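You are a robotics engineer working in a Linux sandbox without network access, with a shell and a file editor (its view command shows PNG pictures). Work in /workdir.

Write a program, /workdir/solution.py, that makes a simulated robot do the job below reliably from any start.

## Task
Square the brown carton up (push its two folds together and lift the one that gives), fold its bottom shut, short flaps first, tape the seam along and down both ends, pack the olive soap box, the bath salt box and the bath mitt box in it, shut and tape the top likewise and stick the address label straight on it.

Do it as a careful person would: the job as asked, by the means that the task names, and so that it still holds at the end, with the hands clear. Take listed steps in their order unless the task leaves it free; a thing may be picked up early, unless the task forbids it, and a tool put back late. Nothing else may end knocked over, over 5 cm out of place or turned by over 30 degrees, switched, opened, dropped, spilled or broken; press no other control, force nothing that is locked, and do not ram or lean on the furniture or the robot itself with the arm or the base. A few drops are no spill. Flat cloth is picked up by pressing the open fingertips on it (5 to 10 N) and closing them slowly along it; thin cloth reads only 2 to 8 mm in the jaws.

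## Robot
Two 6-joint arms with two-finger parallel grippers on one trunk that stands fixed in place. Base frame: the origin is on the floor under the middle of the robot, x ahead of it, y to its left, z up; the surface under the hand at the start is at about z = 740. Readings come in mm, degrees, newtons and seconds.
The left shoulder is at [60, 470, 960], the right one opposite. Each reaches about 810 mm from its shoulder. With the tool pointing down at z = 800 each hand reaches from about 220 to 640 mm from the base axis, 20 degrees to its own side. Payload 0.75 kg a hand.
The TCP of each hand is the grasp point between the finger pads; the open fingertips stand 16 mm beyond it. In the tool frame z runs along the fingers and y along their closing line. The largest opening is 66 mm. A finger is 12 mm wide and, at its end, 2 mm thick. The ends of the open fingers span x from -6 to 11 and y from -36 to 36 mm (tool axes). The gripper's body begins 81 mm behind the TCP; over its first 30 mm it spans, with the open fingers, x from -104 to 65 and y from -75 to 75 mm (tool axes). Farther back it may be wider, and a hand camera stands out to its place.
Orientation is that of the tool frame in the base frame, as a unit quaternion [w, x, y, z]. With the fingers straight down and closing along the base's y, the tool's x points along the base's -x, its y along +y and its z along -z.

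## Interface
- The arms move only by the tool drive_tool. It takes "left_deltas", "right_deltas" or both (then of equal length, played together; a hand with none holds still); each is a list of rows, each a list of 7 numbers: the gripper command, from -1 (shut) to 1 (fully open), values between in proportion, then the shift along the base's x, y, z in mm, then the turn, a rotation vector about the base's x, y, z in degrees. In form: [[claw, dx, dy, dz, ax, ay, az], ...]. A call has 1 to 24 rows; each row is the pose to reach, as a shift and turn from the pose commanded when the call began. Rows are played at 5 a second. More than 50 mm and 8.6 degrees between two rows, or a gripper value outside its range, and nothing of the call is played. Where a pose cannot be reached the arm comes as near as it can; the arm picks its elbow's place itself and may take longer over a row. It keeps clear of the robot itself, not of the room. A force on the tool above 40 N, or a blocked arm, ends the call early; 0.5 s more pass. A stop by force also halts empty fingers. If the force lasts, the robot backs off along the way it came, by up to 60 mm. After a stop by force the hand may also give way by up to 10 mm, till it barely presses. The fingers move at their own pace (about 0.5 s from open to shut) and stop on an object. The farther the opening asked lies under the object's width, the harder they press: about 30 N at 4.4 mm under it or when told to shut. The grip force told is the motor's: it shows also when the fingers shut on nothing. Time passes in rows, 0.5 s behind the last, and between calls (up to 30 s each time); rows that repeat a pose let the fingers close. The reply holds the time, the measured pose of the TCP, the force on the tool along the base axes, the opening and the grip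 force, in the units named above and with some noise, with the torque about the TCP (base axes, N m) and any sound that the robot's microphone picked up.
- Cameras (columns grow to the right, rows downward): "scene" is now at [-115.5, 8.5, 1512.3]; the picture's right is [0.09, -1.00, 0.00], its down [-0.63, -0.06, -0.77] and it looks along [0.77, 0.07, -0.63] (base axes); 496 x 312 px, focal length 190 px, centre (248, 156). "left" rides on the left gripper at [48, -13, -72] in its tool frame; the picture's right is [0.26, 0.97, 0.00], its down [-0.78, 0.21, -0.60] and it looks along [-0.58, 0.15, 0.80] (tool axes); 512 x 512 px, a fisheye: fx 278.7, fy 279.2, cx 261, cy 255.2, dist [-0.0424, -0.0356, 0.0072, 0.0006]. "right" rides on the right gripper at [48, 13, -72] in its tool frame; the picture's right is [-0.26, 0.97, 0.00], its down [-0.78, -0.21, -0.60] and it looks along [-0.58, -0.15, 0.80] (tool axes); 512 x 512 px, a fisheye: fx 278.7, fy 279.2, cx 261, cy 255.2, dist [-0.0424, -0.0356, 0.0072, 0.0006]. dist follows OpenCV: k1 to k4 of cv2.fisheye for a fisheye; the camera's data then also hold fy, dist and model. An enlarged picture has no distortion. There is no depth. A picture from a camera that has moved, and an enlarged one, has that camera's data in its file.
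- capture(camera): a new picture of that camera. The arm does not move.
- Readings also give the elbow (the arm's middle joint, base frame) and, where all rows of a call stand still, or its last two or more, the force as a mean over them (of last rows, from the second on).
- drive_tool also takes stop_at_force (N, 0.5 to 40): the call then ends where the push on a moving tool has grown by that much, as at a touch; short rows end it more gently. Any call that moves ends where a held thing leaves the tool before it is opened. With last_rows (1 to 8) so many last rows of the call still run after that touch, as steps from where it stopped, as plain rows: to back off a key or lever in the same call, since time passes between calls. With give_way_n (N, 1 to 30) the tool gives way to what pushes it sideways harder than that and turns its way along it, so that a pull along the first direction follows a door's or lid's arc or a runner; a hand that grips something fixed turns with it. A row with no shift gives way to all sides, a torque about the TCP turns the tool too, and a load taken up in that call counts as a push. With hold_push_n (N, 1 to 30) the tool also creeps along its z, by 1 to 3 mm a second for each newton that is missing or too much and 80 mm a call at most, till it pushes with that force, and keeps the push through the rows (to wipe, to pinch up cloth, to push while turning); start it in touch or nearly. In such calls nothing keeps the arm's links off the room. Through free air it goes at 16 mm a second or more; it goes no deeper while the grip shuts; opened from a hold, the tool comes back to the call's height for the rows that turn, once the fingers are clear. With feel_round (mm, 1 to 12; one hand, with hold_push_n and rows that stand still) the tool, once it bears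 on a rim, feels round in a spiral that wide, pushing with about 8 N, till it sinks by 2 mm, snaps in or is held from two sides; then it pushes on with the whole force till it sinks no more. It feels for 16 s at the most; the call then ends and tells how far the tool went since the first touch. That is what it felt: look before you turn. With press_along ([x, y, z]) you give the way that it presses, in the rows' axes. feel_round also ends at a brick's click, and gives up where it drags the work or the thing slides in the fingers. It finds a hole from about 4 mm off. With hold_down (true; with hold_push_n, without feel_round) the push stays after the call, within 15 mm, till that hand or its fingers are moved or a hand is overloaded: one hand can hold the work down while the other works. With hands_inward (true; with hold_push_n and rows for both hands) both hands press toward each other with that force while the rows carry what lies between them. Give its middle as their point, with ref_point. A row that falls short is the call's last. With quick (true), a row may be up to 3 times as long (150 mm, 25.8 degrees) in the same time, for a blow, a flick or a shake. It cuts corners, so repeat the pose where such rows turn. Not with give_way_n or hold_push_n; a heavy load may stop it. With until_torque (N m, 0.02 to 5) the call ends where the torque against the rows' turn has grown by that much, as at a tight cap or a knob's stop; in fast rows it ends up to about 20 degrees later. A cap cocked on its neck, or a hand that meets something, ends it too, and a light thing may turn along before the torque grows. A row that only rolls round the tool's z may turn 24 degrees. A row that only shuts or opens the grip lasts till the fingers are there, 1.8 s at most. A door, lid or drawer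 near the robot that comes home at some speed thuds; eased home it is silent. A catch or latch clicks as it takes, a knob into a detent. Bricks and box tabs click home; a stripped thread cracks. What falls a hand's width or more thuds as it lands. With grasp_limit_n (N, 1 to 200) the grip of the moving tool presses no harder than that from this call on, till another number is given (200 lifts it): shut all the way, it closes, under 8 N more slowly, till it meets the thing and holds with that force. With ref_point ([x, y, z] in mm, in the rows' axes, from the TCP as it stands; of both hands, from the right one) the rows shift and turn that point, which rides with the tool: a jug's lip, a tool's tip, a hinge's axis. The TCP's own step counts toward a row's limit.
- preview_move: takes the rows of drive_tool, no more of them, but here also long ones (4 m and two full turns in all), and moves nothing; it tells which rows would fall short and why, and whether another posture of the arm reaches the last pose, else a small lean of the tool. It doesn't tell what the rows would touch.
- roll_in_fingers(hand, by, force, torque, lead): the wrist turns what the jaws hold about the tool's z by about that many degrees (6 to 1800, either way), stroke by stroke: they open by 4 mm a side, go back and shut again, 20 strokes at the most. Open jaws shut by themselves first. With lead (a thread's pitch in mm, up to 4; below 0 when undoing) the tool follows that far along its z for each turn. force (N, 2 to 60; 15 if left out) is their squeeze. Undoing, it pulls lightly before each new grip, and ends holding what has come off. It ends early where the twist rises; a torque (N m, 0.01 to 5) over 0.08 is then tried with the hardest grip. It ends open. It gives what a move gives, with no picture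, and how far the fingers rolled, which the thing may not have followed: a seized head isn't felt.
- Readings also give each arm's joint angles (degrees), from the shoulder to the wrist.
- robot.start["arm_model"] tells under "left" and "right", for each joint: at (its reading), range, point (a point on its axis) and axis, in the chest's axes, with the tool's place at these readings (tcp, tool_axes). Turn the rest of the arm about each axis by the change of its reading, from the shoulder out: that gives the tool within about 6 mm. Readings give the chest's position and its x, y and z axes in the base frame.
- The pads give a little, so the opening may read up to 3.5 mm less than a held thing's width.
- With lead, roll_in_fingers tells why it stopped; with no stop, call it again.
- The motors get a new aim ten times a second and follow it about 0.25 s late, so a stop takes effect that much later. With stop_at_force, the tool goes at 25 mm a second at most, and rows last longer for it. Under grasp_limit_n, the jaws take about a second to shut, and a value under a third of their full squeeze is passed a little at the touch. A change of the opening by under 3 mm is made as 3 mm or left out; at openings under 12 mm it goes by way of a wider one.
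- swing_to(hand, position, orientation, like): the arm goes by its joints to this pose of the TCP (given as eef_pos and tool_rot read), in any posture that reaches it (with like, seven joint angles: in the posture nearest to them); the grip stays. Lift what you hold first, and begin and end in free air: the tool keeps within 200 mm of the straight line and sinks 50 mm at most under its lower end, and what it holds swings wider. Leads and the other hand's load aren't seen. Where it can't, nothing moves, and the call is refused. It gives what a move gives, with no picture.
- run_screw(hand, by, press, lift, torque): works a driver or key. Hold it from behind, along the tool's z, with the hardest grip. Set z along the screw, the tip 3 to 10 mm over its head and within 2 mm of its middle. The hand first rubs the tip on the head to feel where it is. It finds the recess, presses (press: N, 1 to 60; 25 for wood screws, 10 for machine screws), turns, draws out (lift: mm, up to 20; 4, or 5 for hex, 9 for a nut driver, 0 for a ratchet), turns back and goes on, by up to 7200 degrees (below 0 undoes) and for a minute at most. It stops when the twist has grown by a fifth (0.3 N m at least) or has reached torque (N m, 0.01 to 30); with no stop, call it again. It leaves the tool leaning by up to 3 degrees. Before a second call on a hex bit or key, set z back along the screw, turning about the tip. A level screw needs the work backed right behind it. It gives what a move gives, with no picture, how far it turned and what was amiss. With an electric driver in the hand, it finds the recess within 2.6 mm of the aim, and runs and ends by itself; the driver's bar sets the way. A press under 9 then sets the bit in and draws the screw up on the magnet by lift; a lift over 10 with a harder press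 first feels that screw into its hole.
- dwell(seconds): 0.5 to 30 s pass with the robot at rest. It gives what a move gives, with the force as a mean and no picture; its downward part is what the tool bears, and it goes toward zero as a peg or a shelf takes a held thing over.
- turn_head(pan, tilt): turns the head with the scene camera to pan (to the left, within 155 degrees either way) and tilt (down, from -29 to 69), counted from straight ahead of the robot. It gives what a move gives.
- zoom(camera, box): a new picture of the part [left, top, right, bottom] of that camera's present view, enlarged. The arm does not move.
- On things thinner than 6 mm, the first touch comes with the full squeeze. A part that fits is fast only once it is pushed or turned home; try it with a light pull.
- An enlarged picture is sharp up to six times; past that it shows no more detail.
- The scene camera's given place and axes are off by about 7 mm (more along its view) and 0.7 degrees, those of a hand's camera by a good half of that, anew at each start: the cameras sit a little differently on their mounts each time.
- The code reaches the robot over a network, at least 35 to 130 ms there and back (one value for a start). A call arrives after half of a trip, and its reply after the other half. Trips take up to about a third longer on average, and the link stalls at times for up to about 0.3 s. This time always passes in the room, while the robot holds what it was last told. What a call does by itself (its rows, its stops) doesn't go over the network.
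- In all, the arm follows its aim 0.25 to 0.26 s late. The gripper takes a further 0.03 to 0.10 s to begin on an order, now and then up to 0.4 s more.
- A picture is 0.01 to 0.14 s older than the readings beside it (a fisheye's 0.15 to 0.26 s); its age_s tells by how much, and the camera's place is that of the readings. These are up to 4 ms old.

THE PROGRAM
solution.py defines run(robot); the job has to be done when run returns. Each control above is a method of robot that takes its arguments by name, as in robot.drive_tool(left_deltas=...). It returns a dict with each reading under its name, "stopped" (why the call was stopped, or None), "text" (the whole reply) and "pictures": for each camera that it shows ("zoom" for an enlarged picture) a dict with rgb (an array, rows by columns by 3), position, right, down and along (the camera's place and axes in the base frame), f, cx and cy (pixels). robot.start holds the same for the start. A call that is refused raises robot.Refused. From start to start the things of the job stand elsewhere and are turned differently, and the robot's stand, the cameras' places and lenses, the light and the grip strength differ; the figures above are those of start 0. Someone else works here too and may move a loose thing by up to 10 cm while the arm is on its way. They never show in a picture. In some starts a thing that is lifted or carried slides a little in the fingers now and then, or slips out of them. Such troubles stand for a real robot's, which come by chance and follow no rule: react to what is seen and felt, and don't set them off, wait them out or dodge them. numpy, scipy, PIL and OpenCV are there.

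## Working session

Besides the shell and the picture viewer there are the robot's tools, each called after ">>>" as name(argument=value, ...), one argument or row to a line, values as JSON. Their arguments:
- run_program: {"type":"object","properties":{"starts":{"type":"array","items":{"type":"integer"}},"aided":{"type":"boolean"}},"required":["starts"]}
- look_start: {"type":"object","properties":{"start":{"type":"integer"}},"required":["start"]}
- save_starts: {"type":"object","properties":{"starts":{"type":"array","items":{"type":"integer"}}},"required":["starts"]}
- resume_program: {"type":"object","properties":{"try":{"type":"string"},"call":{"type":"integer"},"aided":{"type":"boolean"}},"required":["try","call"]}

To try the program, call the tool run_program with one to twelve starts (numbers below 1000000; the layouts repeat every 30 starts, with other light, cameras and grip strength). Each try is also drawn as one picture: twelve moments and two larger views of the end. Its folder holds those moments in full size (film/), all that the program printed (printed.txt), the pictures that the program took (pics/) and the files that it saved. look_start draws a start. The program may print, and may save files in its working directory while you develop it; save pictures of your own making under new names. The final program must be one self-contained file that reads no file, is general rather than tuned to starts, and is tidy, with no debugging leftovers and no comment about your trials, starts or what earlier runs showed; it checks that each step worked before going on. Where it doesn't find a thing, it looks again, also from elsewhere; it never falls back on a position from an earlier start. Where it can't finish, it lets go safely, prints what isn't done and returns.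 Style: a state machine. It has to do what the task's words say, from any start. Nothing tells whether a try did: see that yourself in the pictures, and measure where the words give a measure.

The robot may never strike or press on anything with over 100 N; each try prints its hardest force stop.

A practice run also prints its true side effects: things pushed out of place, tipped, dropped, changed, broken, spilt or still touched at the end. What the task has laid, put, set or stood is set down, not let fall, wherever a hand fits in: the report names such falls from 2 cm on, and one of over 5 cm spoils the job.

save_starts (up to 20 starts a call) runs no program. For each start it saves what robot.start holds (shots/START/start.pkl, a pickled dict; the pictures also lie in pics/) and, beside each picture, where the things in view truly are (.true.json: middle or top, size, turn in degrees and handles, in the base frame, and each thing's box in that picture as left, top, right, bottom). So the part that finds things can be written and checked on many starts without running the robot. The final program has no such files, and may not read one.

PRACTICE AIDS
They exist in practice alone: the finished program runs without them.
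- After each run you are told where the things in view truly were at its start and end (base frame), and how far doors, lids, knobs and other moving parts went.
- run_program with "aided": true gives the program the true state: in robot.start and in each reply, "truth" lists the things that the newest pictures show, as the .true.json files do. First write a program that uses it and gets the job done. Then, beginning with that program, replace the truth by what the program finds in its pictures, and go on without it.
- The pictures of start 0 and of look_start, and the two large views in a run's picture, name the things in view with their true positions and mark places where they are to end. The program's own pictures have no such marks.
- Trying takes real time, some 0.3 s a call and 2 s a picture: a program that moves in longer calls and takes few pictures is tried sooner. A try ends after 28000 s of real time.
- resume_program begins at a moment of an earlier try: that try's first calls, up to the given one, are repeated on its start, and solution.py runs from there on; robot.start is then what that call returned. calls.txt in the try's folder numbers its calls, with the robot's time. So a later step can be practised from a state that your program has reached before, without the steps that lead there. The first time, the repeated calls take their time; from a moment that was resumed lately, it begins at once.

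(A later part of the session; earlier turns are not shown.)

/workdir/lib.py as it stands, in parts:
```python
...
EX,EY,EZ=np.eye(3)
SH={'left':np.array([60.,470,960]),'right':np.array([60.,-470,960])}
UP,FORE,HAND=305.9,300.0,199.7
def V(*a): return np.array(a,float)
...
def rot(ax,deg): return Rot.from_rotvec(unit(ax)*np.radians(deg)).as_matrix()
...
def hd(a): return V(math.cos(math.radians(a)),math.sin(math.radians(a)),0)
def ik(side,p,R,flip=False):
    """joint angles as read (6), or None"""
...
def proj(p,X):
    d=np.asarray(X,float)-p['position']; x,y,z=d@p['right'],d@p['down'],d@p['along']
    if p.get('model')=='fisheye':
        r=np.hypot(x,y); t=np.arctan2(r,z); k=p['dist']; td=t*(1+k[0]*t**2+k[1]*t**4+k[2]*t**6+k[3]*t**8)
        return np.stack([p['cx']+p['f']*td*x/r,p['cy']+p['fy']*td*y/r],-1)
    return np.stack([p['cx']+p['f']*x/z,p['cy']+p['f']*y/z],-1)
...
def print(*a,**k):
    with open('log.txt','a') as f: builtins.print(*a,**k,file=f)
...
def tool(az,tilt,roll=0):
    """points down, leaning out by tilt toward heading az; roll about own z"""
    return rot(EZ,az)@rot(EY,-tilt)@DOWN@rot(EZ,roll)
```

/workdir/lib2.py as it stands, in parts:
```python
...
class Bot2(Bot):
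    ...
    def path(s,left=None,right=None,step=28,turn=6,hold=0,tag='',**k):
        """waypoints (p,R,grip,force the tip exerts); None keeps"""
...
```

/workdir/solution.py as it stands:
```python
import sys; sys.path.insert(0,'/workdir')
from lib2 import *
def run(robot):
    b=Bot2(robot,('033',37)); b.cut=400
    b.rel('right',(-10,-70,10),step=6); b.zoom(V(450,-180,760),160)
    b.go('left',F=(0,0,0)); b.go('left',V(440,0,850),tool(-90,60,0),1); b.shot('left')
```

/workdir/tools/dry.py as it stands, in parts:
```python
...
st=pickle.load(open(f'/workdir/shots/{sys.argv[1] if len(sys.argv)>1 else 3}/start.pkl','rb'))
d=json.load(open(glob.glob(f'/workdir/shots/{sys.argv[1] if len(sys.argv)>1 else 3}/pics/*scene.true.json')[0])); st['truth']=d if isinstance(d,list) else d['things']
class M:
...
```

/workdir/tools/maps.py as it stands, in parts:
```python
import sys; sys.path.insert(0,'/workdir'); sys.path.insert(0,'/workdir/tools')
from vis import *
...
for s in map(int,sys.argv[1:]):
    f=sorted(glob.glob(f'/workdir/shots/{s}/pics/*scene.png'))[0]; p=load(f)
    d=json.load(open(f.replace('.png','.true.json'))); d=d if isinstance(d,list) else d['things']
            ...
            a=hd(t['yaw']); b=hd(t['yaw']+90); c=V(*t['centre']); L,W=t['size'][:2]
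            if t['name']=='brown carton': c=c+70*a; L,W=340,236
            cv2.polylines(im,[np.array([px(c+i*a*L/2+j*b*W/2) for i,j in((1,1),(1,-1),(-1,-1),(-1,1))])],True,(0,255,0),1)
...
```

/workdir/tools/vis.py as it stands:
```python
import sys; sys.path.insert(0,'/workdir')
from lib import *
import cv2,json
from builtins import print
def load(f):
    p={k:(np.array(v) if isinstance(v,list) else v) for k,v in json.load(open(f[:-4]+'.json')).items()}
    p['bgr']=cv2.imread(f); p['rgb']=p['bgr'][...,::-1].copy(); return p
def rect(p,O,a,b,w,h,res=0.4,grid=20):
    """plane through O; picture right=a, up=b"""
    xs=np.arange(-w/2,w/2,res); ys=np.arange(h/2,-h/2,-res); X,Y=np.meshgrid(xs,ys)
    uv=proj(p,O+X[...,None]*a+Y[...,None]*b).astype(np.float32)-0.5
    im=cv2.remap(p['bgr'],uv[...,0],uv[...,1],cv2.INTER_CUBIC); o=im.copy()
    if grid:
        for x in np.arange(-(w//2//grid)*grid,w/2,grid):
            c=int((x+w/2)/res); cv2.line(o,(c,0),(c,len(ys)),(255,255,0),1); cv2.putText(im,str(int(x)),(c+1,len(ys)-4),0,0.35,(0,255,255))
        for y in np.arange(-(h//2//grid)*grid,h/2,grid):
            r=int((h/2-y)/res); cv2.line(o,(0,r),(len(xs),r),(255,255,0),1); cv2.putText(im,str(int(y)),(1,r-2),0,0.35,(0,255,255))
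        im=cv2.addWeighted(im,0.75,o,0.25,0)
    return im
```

View /workdir/v/a.png

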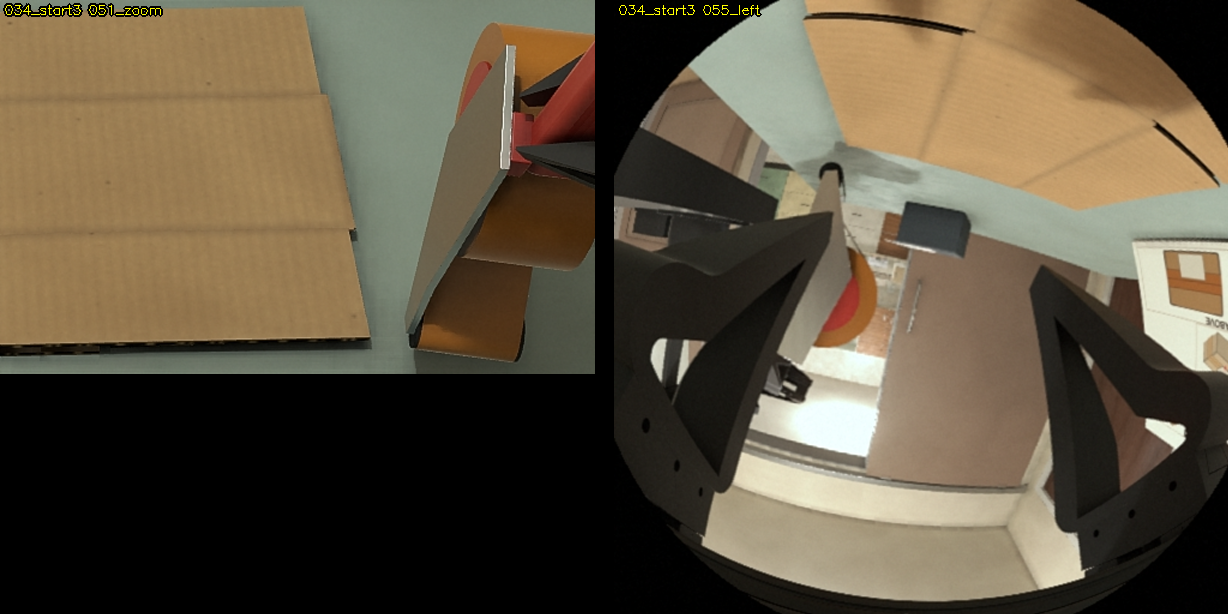

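```bash
cd /workdir
cat > tools/plan.py <<'EOF'
import sys; sys.path.insert(0,'/workdir'); sys.path.insert(0,'/workdir/tools')
from vis import *
import json,glob,cv2,numpy as np
from builtins import print
out=[];K=5.
for s in range(30):
    f=sorted(glob.glob(f'/workdir/shots/{s}/pics/*scene.png'))[0]; p=load(f)
    d=json.load(open(f.replace('.png','.true.json'))); d=d if isinstance(d,list) else d['things']
    X,Y=np.meshgrid(np.arange(900,150,-K),np.arange(700,-700,-K),indexing='ij')
    uv=proj(p,np.stack([X,Y,X*0+740],-1)).astype(np.float32)
    im=cv2.remap(p['rgb'],uv[...,0],uv[...,1],cv2.INTER_CUBIC)[...,::-1].copy()
    px=lambda q:(int((700-q[1])/K),int((900-q[0])/K))
    for t in d:
        if 'size' in t and 'centre' in t:
            a=hd(t['yaw']); b=hd(t['yaw']+90); c=V(*t['centre']); L,W=t['size'][:2]
            if t['name']=='brown carton': c=c+70*a; L,W=340,236
            cv2.polylines(im,[np.array([px(c+i*a*L/2+j*b*W/2) for i,j in((1,1),(1,-1),(-1,-1),(-1,1))])],True,(0,255,0),1)
    cv2.drawMarker(im,px((400,0)),(0,0,255),0,9)
    cv2.putText(im,str(s),(3,14),0,0.5,(0,255,255),2); out.append(im)
cv2.imwrite('/workdir/v/a.png',np.vstack([np.hstack(out[i:i+5]) for i in range(0,30,5)]))
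EOF
python3 tools/plan.py
```

```text
(no output)
```

View /workdir/v/a.png

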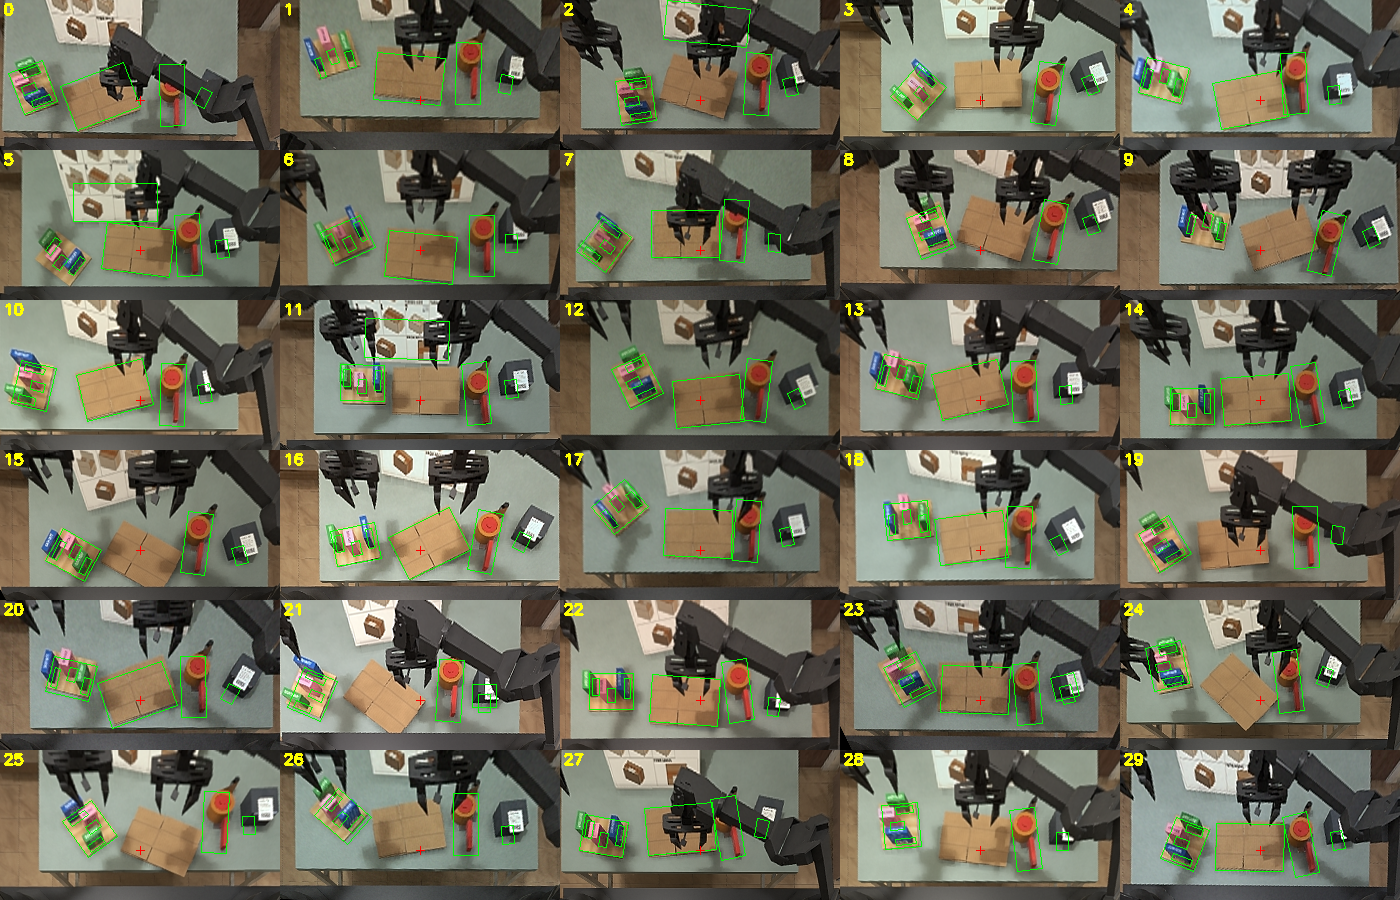

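```bash
cd /workdir; cat > tools/lanes.py <<'EOF'
import sys; sys.path.insert(0,'/workdir')
from lib import *
import json,glob
from builtins import print
def T(s):
    d=json.load(open(glob.glob(f'/workdir/shots/{s}/pics/*scene.true.json')[0])); d=d if isinstance(d,list) else d['things']; return {t['name']:t for t in d}
def cor(t,n=9):
    a=hd(t['yaw']); b=hd(t['yaw']+90); L,W=t['size'][:2]; g=np.linspace(-.5,.5,n)
    return np.array([V(*t['centre'])+i*L*a+j*W*b for i in g for j in g])
if __name__=='__main__':
  for s in range(30):
    t=T(s); P=np.vstack([cor(v) for k,v in t.items() if k.endswith('box')]); Q=P[(P[:,0]>300)&(P[:,0]<545)]
    by=Q[:,1].min() if len(Q) else 999; bd=cor(t['gift board'])[:,1].min() if 'gift board' in t else np.nan
    g=t.get('red tape gun')
    if g: r=V(*g['centre'])+rot(EZ,g['yaw'])@V(32,8,0); gy=r[1]+53
    else: gy=np.nan; r=V(0,0,0)
    print(s,'box %.0f board %.0f gun %.0f (x %.0f) lane %.0f mid %.0f'%(by,bd,gy,r[0],by-gy,(min(by,bd)+gy)/2), 'boxes x %.0f..%.0f y..%.0f'%(P[:,0].min(),P[:,0].max(),P[:,1].max()))
EOF
python3 tools/lanes.py
cat > /tmp/reach.py <<'EOF'
import sys; sys.path.insert(0,'/workdir')
from lib import *
from builtins import print
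def pose(X,t,lean,tau,xg=-54):
    Z=np.cross(t,-EZ); A=-math.sin(math.radians(lean))*t-math.cos(math.radians(lean))*EZ
    G=np.column_stack([A,np.cross(Z,A),Z]); R=tool(0,tau); pg=V(xg-137,33,-22)-16*R[:,2]
    return X+G@pg,G@R
for x0,y0 in ((385,0),(385,70),(385,140)):
  print(x0,y0)
  for tau in (0,15,30,45):
    o=''
    for psi in (120,135,150,165,180):
        t=hd(psi); d=[];j5=[];ok=True
        for top in (843,909):
            for s,z,l in ((-116,-45,0),(-116,12,0),(-50,12,-10),(104,12,0),(116,0,45),(116,-50,50),(116,-50,25)):
                p,R=pose(V(x0,y0,top+z)+s*t,t,l,tau); d.append(np.linalg.norm(p-HAND*R[:,2]-SH['right'])); q=ik('right',p,R)
                if q is not None: j5.append(q[4]*np.sign(q[3]) if 0 else q[4])
        o+='| %d: d%3.0f j5>%2.0f '%(psi,max(d),min(j5) if j5 else 0)
    print('  tau',tau,o)
EOF
python3 /tmp/reach.py
```

```text
0 box 440 board 411 gun -99 (x 456) lane 539 mid 156 boxes x 362..573 y..593
1 box 467 board nan gun -182 (x 563) lane 648 mid 142 boxes x 506..656 y..527
2 box 242 board 216 gun -227 (x 511) lane 469 mid -6 boxes x 298..499 y..377
3 box 220 board 168 gun -282 (x 465) lane 501 mid -57 boxes x 353..552 y..419
4 box 381 board 351 gun -110 (x 515) lane 492 mid 121 boxes x 414..557 y..586
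5 box 271 board nan gun -178 (x 456) lane 450 mid 47 boxes x 270..464 y..474
6 box 262 board 224 gun -249 (x 452) lane 511 mid -13 boxes x 388..546 y..474
7 box 397 board 343 gun -113 (x 529) lane 510 mid 115 boxes x 337..541 y..587
8 box 154 board 125 gun -299 (x 522) lane 453 mid -87 boxes x 388..598 y..306
9 box 165 board nan gun -283 (x 466) lane 448 mid -59 boxes x 448..585 y..368
10 box 472 board 418 gun -103 (x 457) lane 575 mid 157 boxes x 373..577 y..612
11 box 194 board 176 gun -220 (x 463) lane 415 mid -22 boxes x 431..551 y..385
12 box 214 board 184 gun -226 (x 479) lane 440 mid -21 boxes x 393..605 y..373
13 box 296 board 266 gun -161 (x 475) lane 458 mid 53 boxes x 431..574 y..501
14 box 247 board 230 gun -175 (x 456) lane 422 mid 28 boxes x 314..434 y..436
15 box 237 board 191 gun -228 (x 465) lane 464 mid -18 boxes x 271..449 y..444
16 box 223 board 195 gun -271 (x 474) lane 494 mid -38 boxes x 369..509 y..427
17 box 408 board 260 gun -175 (x 528) lane 584 mid 42 boxes x 505..694 y..496
18 box 262 board 246 gun -137 (x 496) lane 399 mid 54 boxes x 474..603 y..459
19 box 372 board 342 gun -168 (x 496) lane 540 mid 87 boxes x 332..545 y..545
20 box 244 board 214 gun -207 (x 497) lane 452 mid 4 boxes x 421..564 y..449
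21 box 469 board 411 gun -90 (x 479) lane 559 mid 160 boxes x 331..539 y..632
22 box 350 board 333 gun -125 (x 476) lane 475 mid 104 boxes x 388..508 y..539
23 box 250 board 220 gun -174 (x 460) lane 424 mid 23 boxes x 405..618 y..416
24 box 381 board 352 gun -76 (x 525) lane 457 mid 138 boxes x 471..676 y..522
25 box 174 board 112 gun -320 (x 570) lane 494 mid -104 boxes x 389..600 y..356
26 box 287 board 242 gun -167 (x 559) lane 454 mid 37 boxes x 480..679 y..470
27 box 378 board 356 gun -75 (x 542) lane 452 mid 141 boxes x 412..547 y..578
28 box 320 board 293 gun -165 (x 485) lane 485 mid 64 boxes x 425..622 y..449
29 box 282 board 252 gun -138 (x 457) lane 419 mid 57 boxes x 318..526 y..441
385 0
  tau 0 | 120: d585 j5>33 | 135: d506 j5>28 | 150: d450 j5>27 | 165: d508 j5>33 | 180: d569 j5>44 
  tau 15 | 120: d629 j5>16 | 135: d547 j5> 7 | 150: d478 j5> 4 | 165: d532 j5>18 | 180: d590 j5>21 
  tau 30 | 120: d678 j5>13 | 135: d597 j5> 6 | 150: d519 j5>13 | 165: d569 j5>16 | 180: d621 j5> 7 
  tau 45 | 120: d730 j5>28 | 135: d652 j5>29 | 150: d569 j5>39 | 165: d613 j5>29 | 180: d658 j5>14 
385 70
  tau 0 | 120: d655 j5>34 | 135: d576 j5>23 | 150: d499 j5>22 | 165: d545 j5>26 | 180: d606 j5>39 
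  tau 15 | 120: d698 j5>22 | 135: d615 j5> 1 | 150: d533 j5> 8 | 165: d569 j5>14 | 180: d627 j5>18 
  tau 30 | 120: d747 j5>20 | 135: d664 j5> 7 | 150: d580 j5>20 | 165: d605 j5>17 | 180: d658 j5> 5 
  tau 45 | 120: d799 j5>34 | 135: d718 j5>33 | 150: d633 j5>43 | 165: d650 j5>35 | 180: d696 j5>20 
385 140
  tau 0 | 120: d724 j5>35 | 135: d645 j5>19 | 150: d567 j5>17 | 165: d588 j5>19 | 180: d649 j5>32 
  tau 15 | 120: d767 j5>28 | 135: d684 j5> 6 | 150: d600 j5>10 | 165: d611 j5>10 | 180: d669 j5>13 
  tau 30 | 120: d817 j5>27 | 135: d732 j5>15 | 150: d646 j5>24 | 165: d647 j5>21 | 180: d700 j5> 2 
  tau 45 | 120: d868 j5>43 | 135: d785 j5>42 | 150: d699 j5>57 | 165: d693 j5>46 | 180: d740 j5>27 
```

```bash
cd /workdir
cat runs/025_start3/solution.py; cat runs/025_start3/log.txt | cut -c1-150; python3 - <<'EOF'
import pickle
st=pickle.load(open('/workdir/shots/3/start.pkl','rb')); print([k for k in st]); print({k:(v if k!='rgb' else 0) for k,v in st['pictures']['scene'].items()})
import json,glob
d=json.load(open(glob.glob('/workdir/shots/3/pics/*scene.true.json')[0])); d=d if isinstance(d,list) else d['things']
for t in d[:4]: print(t)
EOF
```

```text
import sys; sys.path.insert(0,'/workdir')
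from lib2 import *
def run(robot):
    b=Bot2(robot,('016',5)); b.cut=200
    t=b.truth['brown carton']; C=V(*t['centre']); yaw=t['yaw']; u=hd(yaw); v=hd(yaw+90); C[2]=740
    b.mem.update(C=C,yaw=yaw)
    b.quiet=True
    Rl=tool(yaw+185,35,0); P=C+70*u+5*v+EZ*13-16*Rl[:,2]-6*Rl[:,0]
    b.swing('right',P+EZ*120,Rl); b.go('right',P+EZ*10,g=-1); b.go('right',P-EZ*1,step=5)
    b.quiet=False; b.go('right',b.pos('right'),F=(0,0,-20)); b.quiet=True
    h='left'; T=44; R=tool(yaw+90,T,90); s,c=math.sin(math.radians(T)),math.cos(math.radians(T))
    H=C+60*u-48*v
    tcp=lambda r,z:H-v*(r+16*s+2*c)+EZ*(z+16*c-2*s)
    b.swing(h,tcp(85,150),R); b.go(h,tcp(85,12),g=-1); b.go(h,tcp(85,-2),step=4,hold=1)
    dz=b.pos(h)[2]-tcp(0,4*s)[2]; print('dz',dz); b.mem['dz']=dz
    b.go(h,tcp(80,10+dz),step=4); b.settle(h)
    b.quiet=False
    def arc(a,r=64,ft=4,fr=4):
        s,c=math.sin(math.radians(a)),math.cos(math.radians(a))
        return (tcp(r*c,7+dz+r*s),None,None,fr*(c*v-s*EZ)+ft*(s*v+c*EZ))
    b.go(h,tcp(63,10+dz),step=4); b.go(h,F=3*v); b.carton()
    b.go(h,tcp(63,5+dz),step=2); b.carton()
    for a in (6,15,25,35,45,60,75,90):
        b.path(left=arc(a,ft=min(4,a/4)),step=4); b.carton()
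    b.zoom(C+70*u,260)
    for a in (75,60,45,30):
        b.path(left=arc(a,60,0,0),step=6); b.carton()
    b.rel(h,(-30,0,0)); b.call('dwell',seconds=10); b.carton()
[9]  R p(487,-48,768) e(0.4,-0.7,-2.2) F(1,4,22) f(-2,-2,-18) w0 
dz -1.1987535463363201
[15]  L p(354,-40,758) e(-4.5,-1.9,-0.7) F(-6,12,4) f(1,0,0) w0 
[16]  L p(355,-40,758) e(-3.8,-2.0,-0.5) F(-5,-1,0) f(4,0,0) w0 
   T[16] BBF=-1 LW=2 C(480,23,742) yaw=-89 tilt=0
[17]  L p(355,-40,756) e(-3.4,-2.3,1.9) F(-11,14,9) f(5,-1,-2) w0 
   T[17] LW=2 C(480,23,742) yaw=-89 tilt=0
[18]  L p(355,-41,761) e(-2.8,-2.4,-1.8) F(-2,-15,-10) f(3,4,4) w0 
   T[18] BBF=-4 LW=2 C(480,23,742) yaw=-89 tilt=0
[19]  L p(356,-41,771) e(-3.3,-2.6,-1.3) F(-1,-16,-12) f(4,3,5) w0 
   T[19] BBF=-12 LW=2 C(481,23,742) yaw=-89 tilt=0
[20]  L p(358,-41,780) e(-5.0,-2.6,-2.8) F(-6,-8,-10) f(5,3,4) w0 
   T[20] BBF=-20 LW=2 C(481,22,742) yaw=-89 tilt=0
[21]  L p(363,-41,792) e(-5.7,-2.8,-1.1) F(-6,-4,-8) f(6,1,1) w0 
   T[21] BBF=-30 LW=2 C(481,22,742) yaw=-89 tilt=0
[22]  L p(369,-41,800) e(-7.0,-2.9,-0.9) F(-10,1,-4) f(8,-1,-1) w0 
   T[22] BBF=-38 LW=2 C(481,22,742) yaw=-89 tilt=0
[23]  L p(389,-39,816) e(-0.1,-1.5,4.8) F(-7,0,-4) f(7,-2,-5) w0 
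   T[23] BBF=-59 LW=2 C(481,22,742) yaw=-89 tilt=0
[24]  L p(405,-34,814) e(0.3,3.0,-3.3) F(-10,12,2) f(6,-2,-2) w0 
   T[24] BBF=-72 LW=2 C(481,22,742) yaw=-89 tilt=0
[25]  L p(417,-35,814) e(-4.1,2.4,-5.8) F(-10,11,4) f(7,-4,-4) w0 
   T[25] BBF=-84 LW=2 C(481,22,742) yaw=-89 tilt=0
[27]  L p(403,-38,808) e(-3.3,-0.5,-6.1) F(5,-18,-8) f(-2,3,4) w0 
   T[27] BBF=-67 LW=2
[28]  L p(390,-38,805) e(-1.8,-0.5,-3.2) F(6,-16,-7) f(-1,2,2) w0 
   T[28] BBF=-56 LW=2
[29]  L p(379,-38,796) e(-0.4,-0.1,-1.9) F(1,-6,1) f(-1,2,2) w0 
   T[29] BBF=-45 LW=2
[30]  L p(370,-39,787) e(0.5,-0.9,1.5) F(0,1,3) f(0,1,0) w0 
   T[30] BBF=-41 LW=2
[31]  L p(339,-38,786) e(-0.1,-0.0,-0.2) F(4,-14,-7) f(0,0,0) w0 
   T[32] BBF=-41 LW=2
['stopped', 'text', 'time_s', 'left_eef_pos', 'left_tool_rot', 'left_force', 'left_torque', 'left_width', 'left_finger_force', 'left_joint angles', 'left_elbow', 'right_eef_pos', 'right_tool_rot', 'right_force', 'right_torque', 'right_width', 'right_finger_force', 'right_joint angles', 'right_elbow', 'chest position', 'chest axes', 'head pan, tilt', 'pictures', 'arm_model']
{'position': array([-1.3380e+02,  9.0000e-01,  1.4849e+03]), 'right': array([ 0.0118, -0.9999,  0.    ]), 'down': array([-0.8485, -0.01  , -0.5291]), 'along': array([ 0.5291,  0.0063, -0.8486]), 'f': 243.4, 'cx': 248.0, 'cy': 156.0, 'age_s': 0.034, 'rgb': 0}
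{'name': 'olive soap box', 'centre': [395.0, 375.0, 776.0], 'size': [85.0, 36.0, 56.0], 'yaw': -132.0, 'tilt': 0, 'foot_top_z': [748.0, 804.0], 'box': [133, 123, 160, 150]}
{'name': 'brown carton inside', 'top': [439.0, 23.0, 813.0], 'size': [188.0, 128.0], 'yaw': -89.0}
{'name': 'bath salt box', 'centre': [426.0, 293.0, 781.0], 'size': [70.0, 42.0, 66.0], 'yaw': -132.0, 'tilt': 0, 'foot_top_z': [748.0, 814.0], 'box': [157, 116, 182, 143]}
{'name': 'bath mitt box', 'centre': [507.0, 267.0, 779.0], 'size': [100.0, 30.0, 62.0], 'yaw': -132.0, 'tilt': 0, 'foot_top_z': [748.0, 810.0], 'box': [168, 100, 193, 127]}
```

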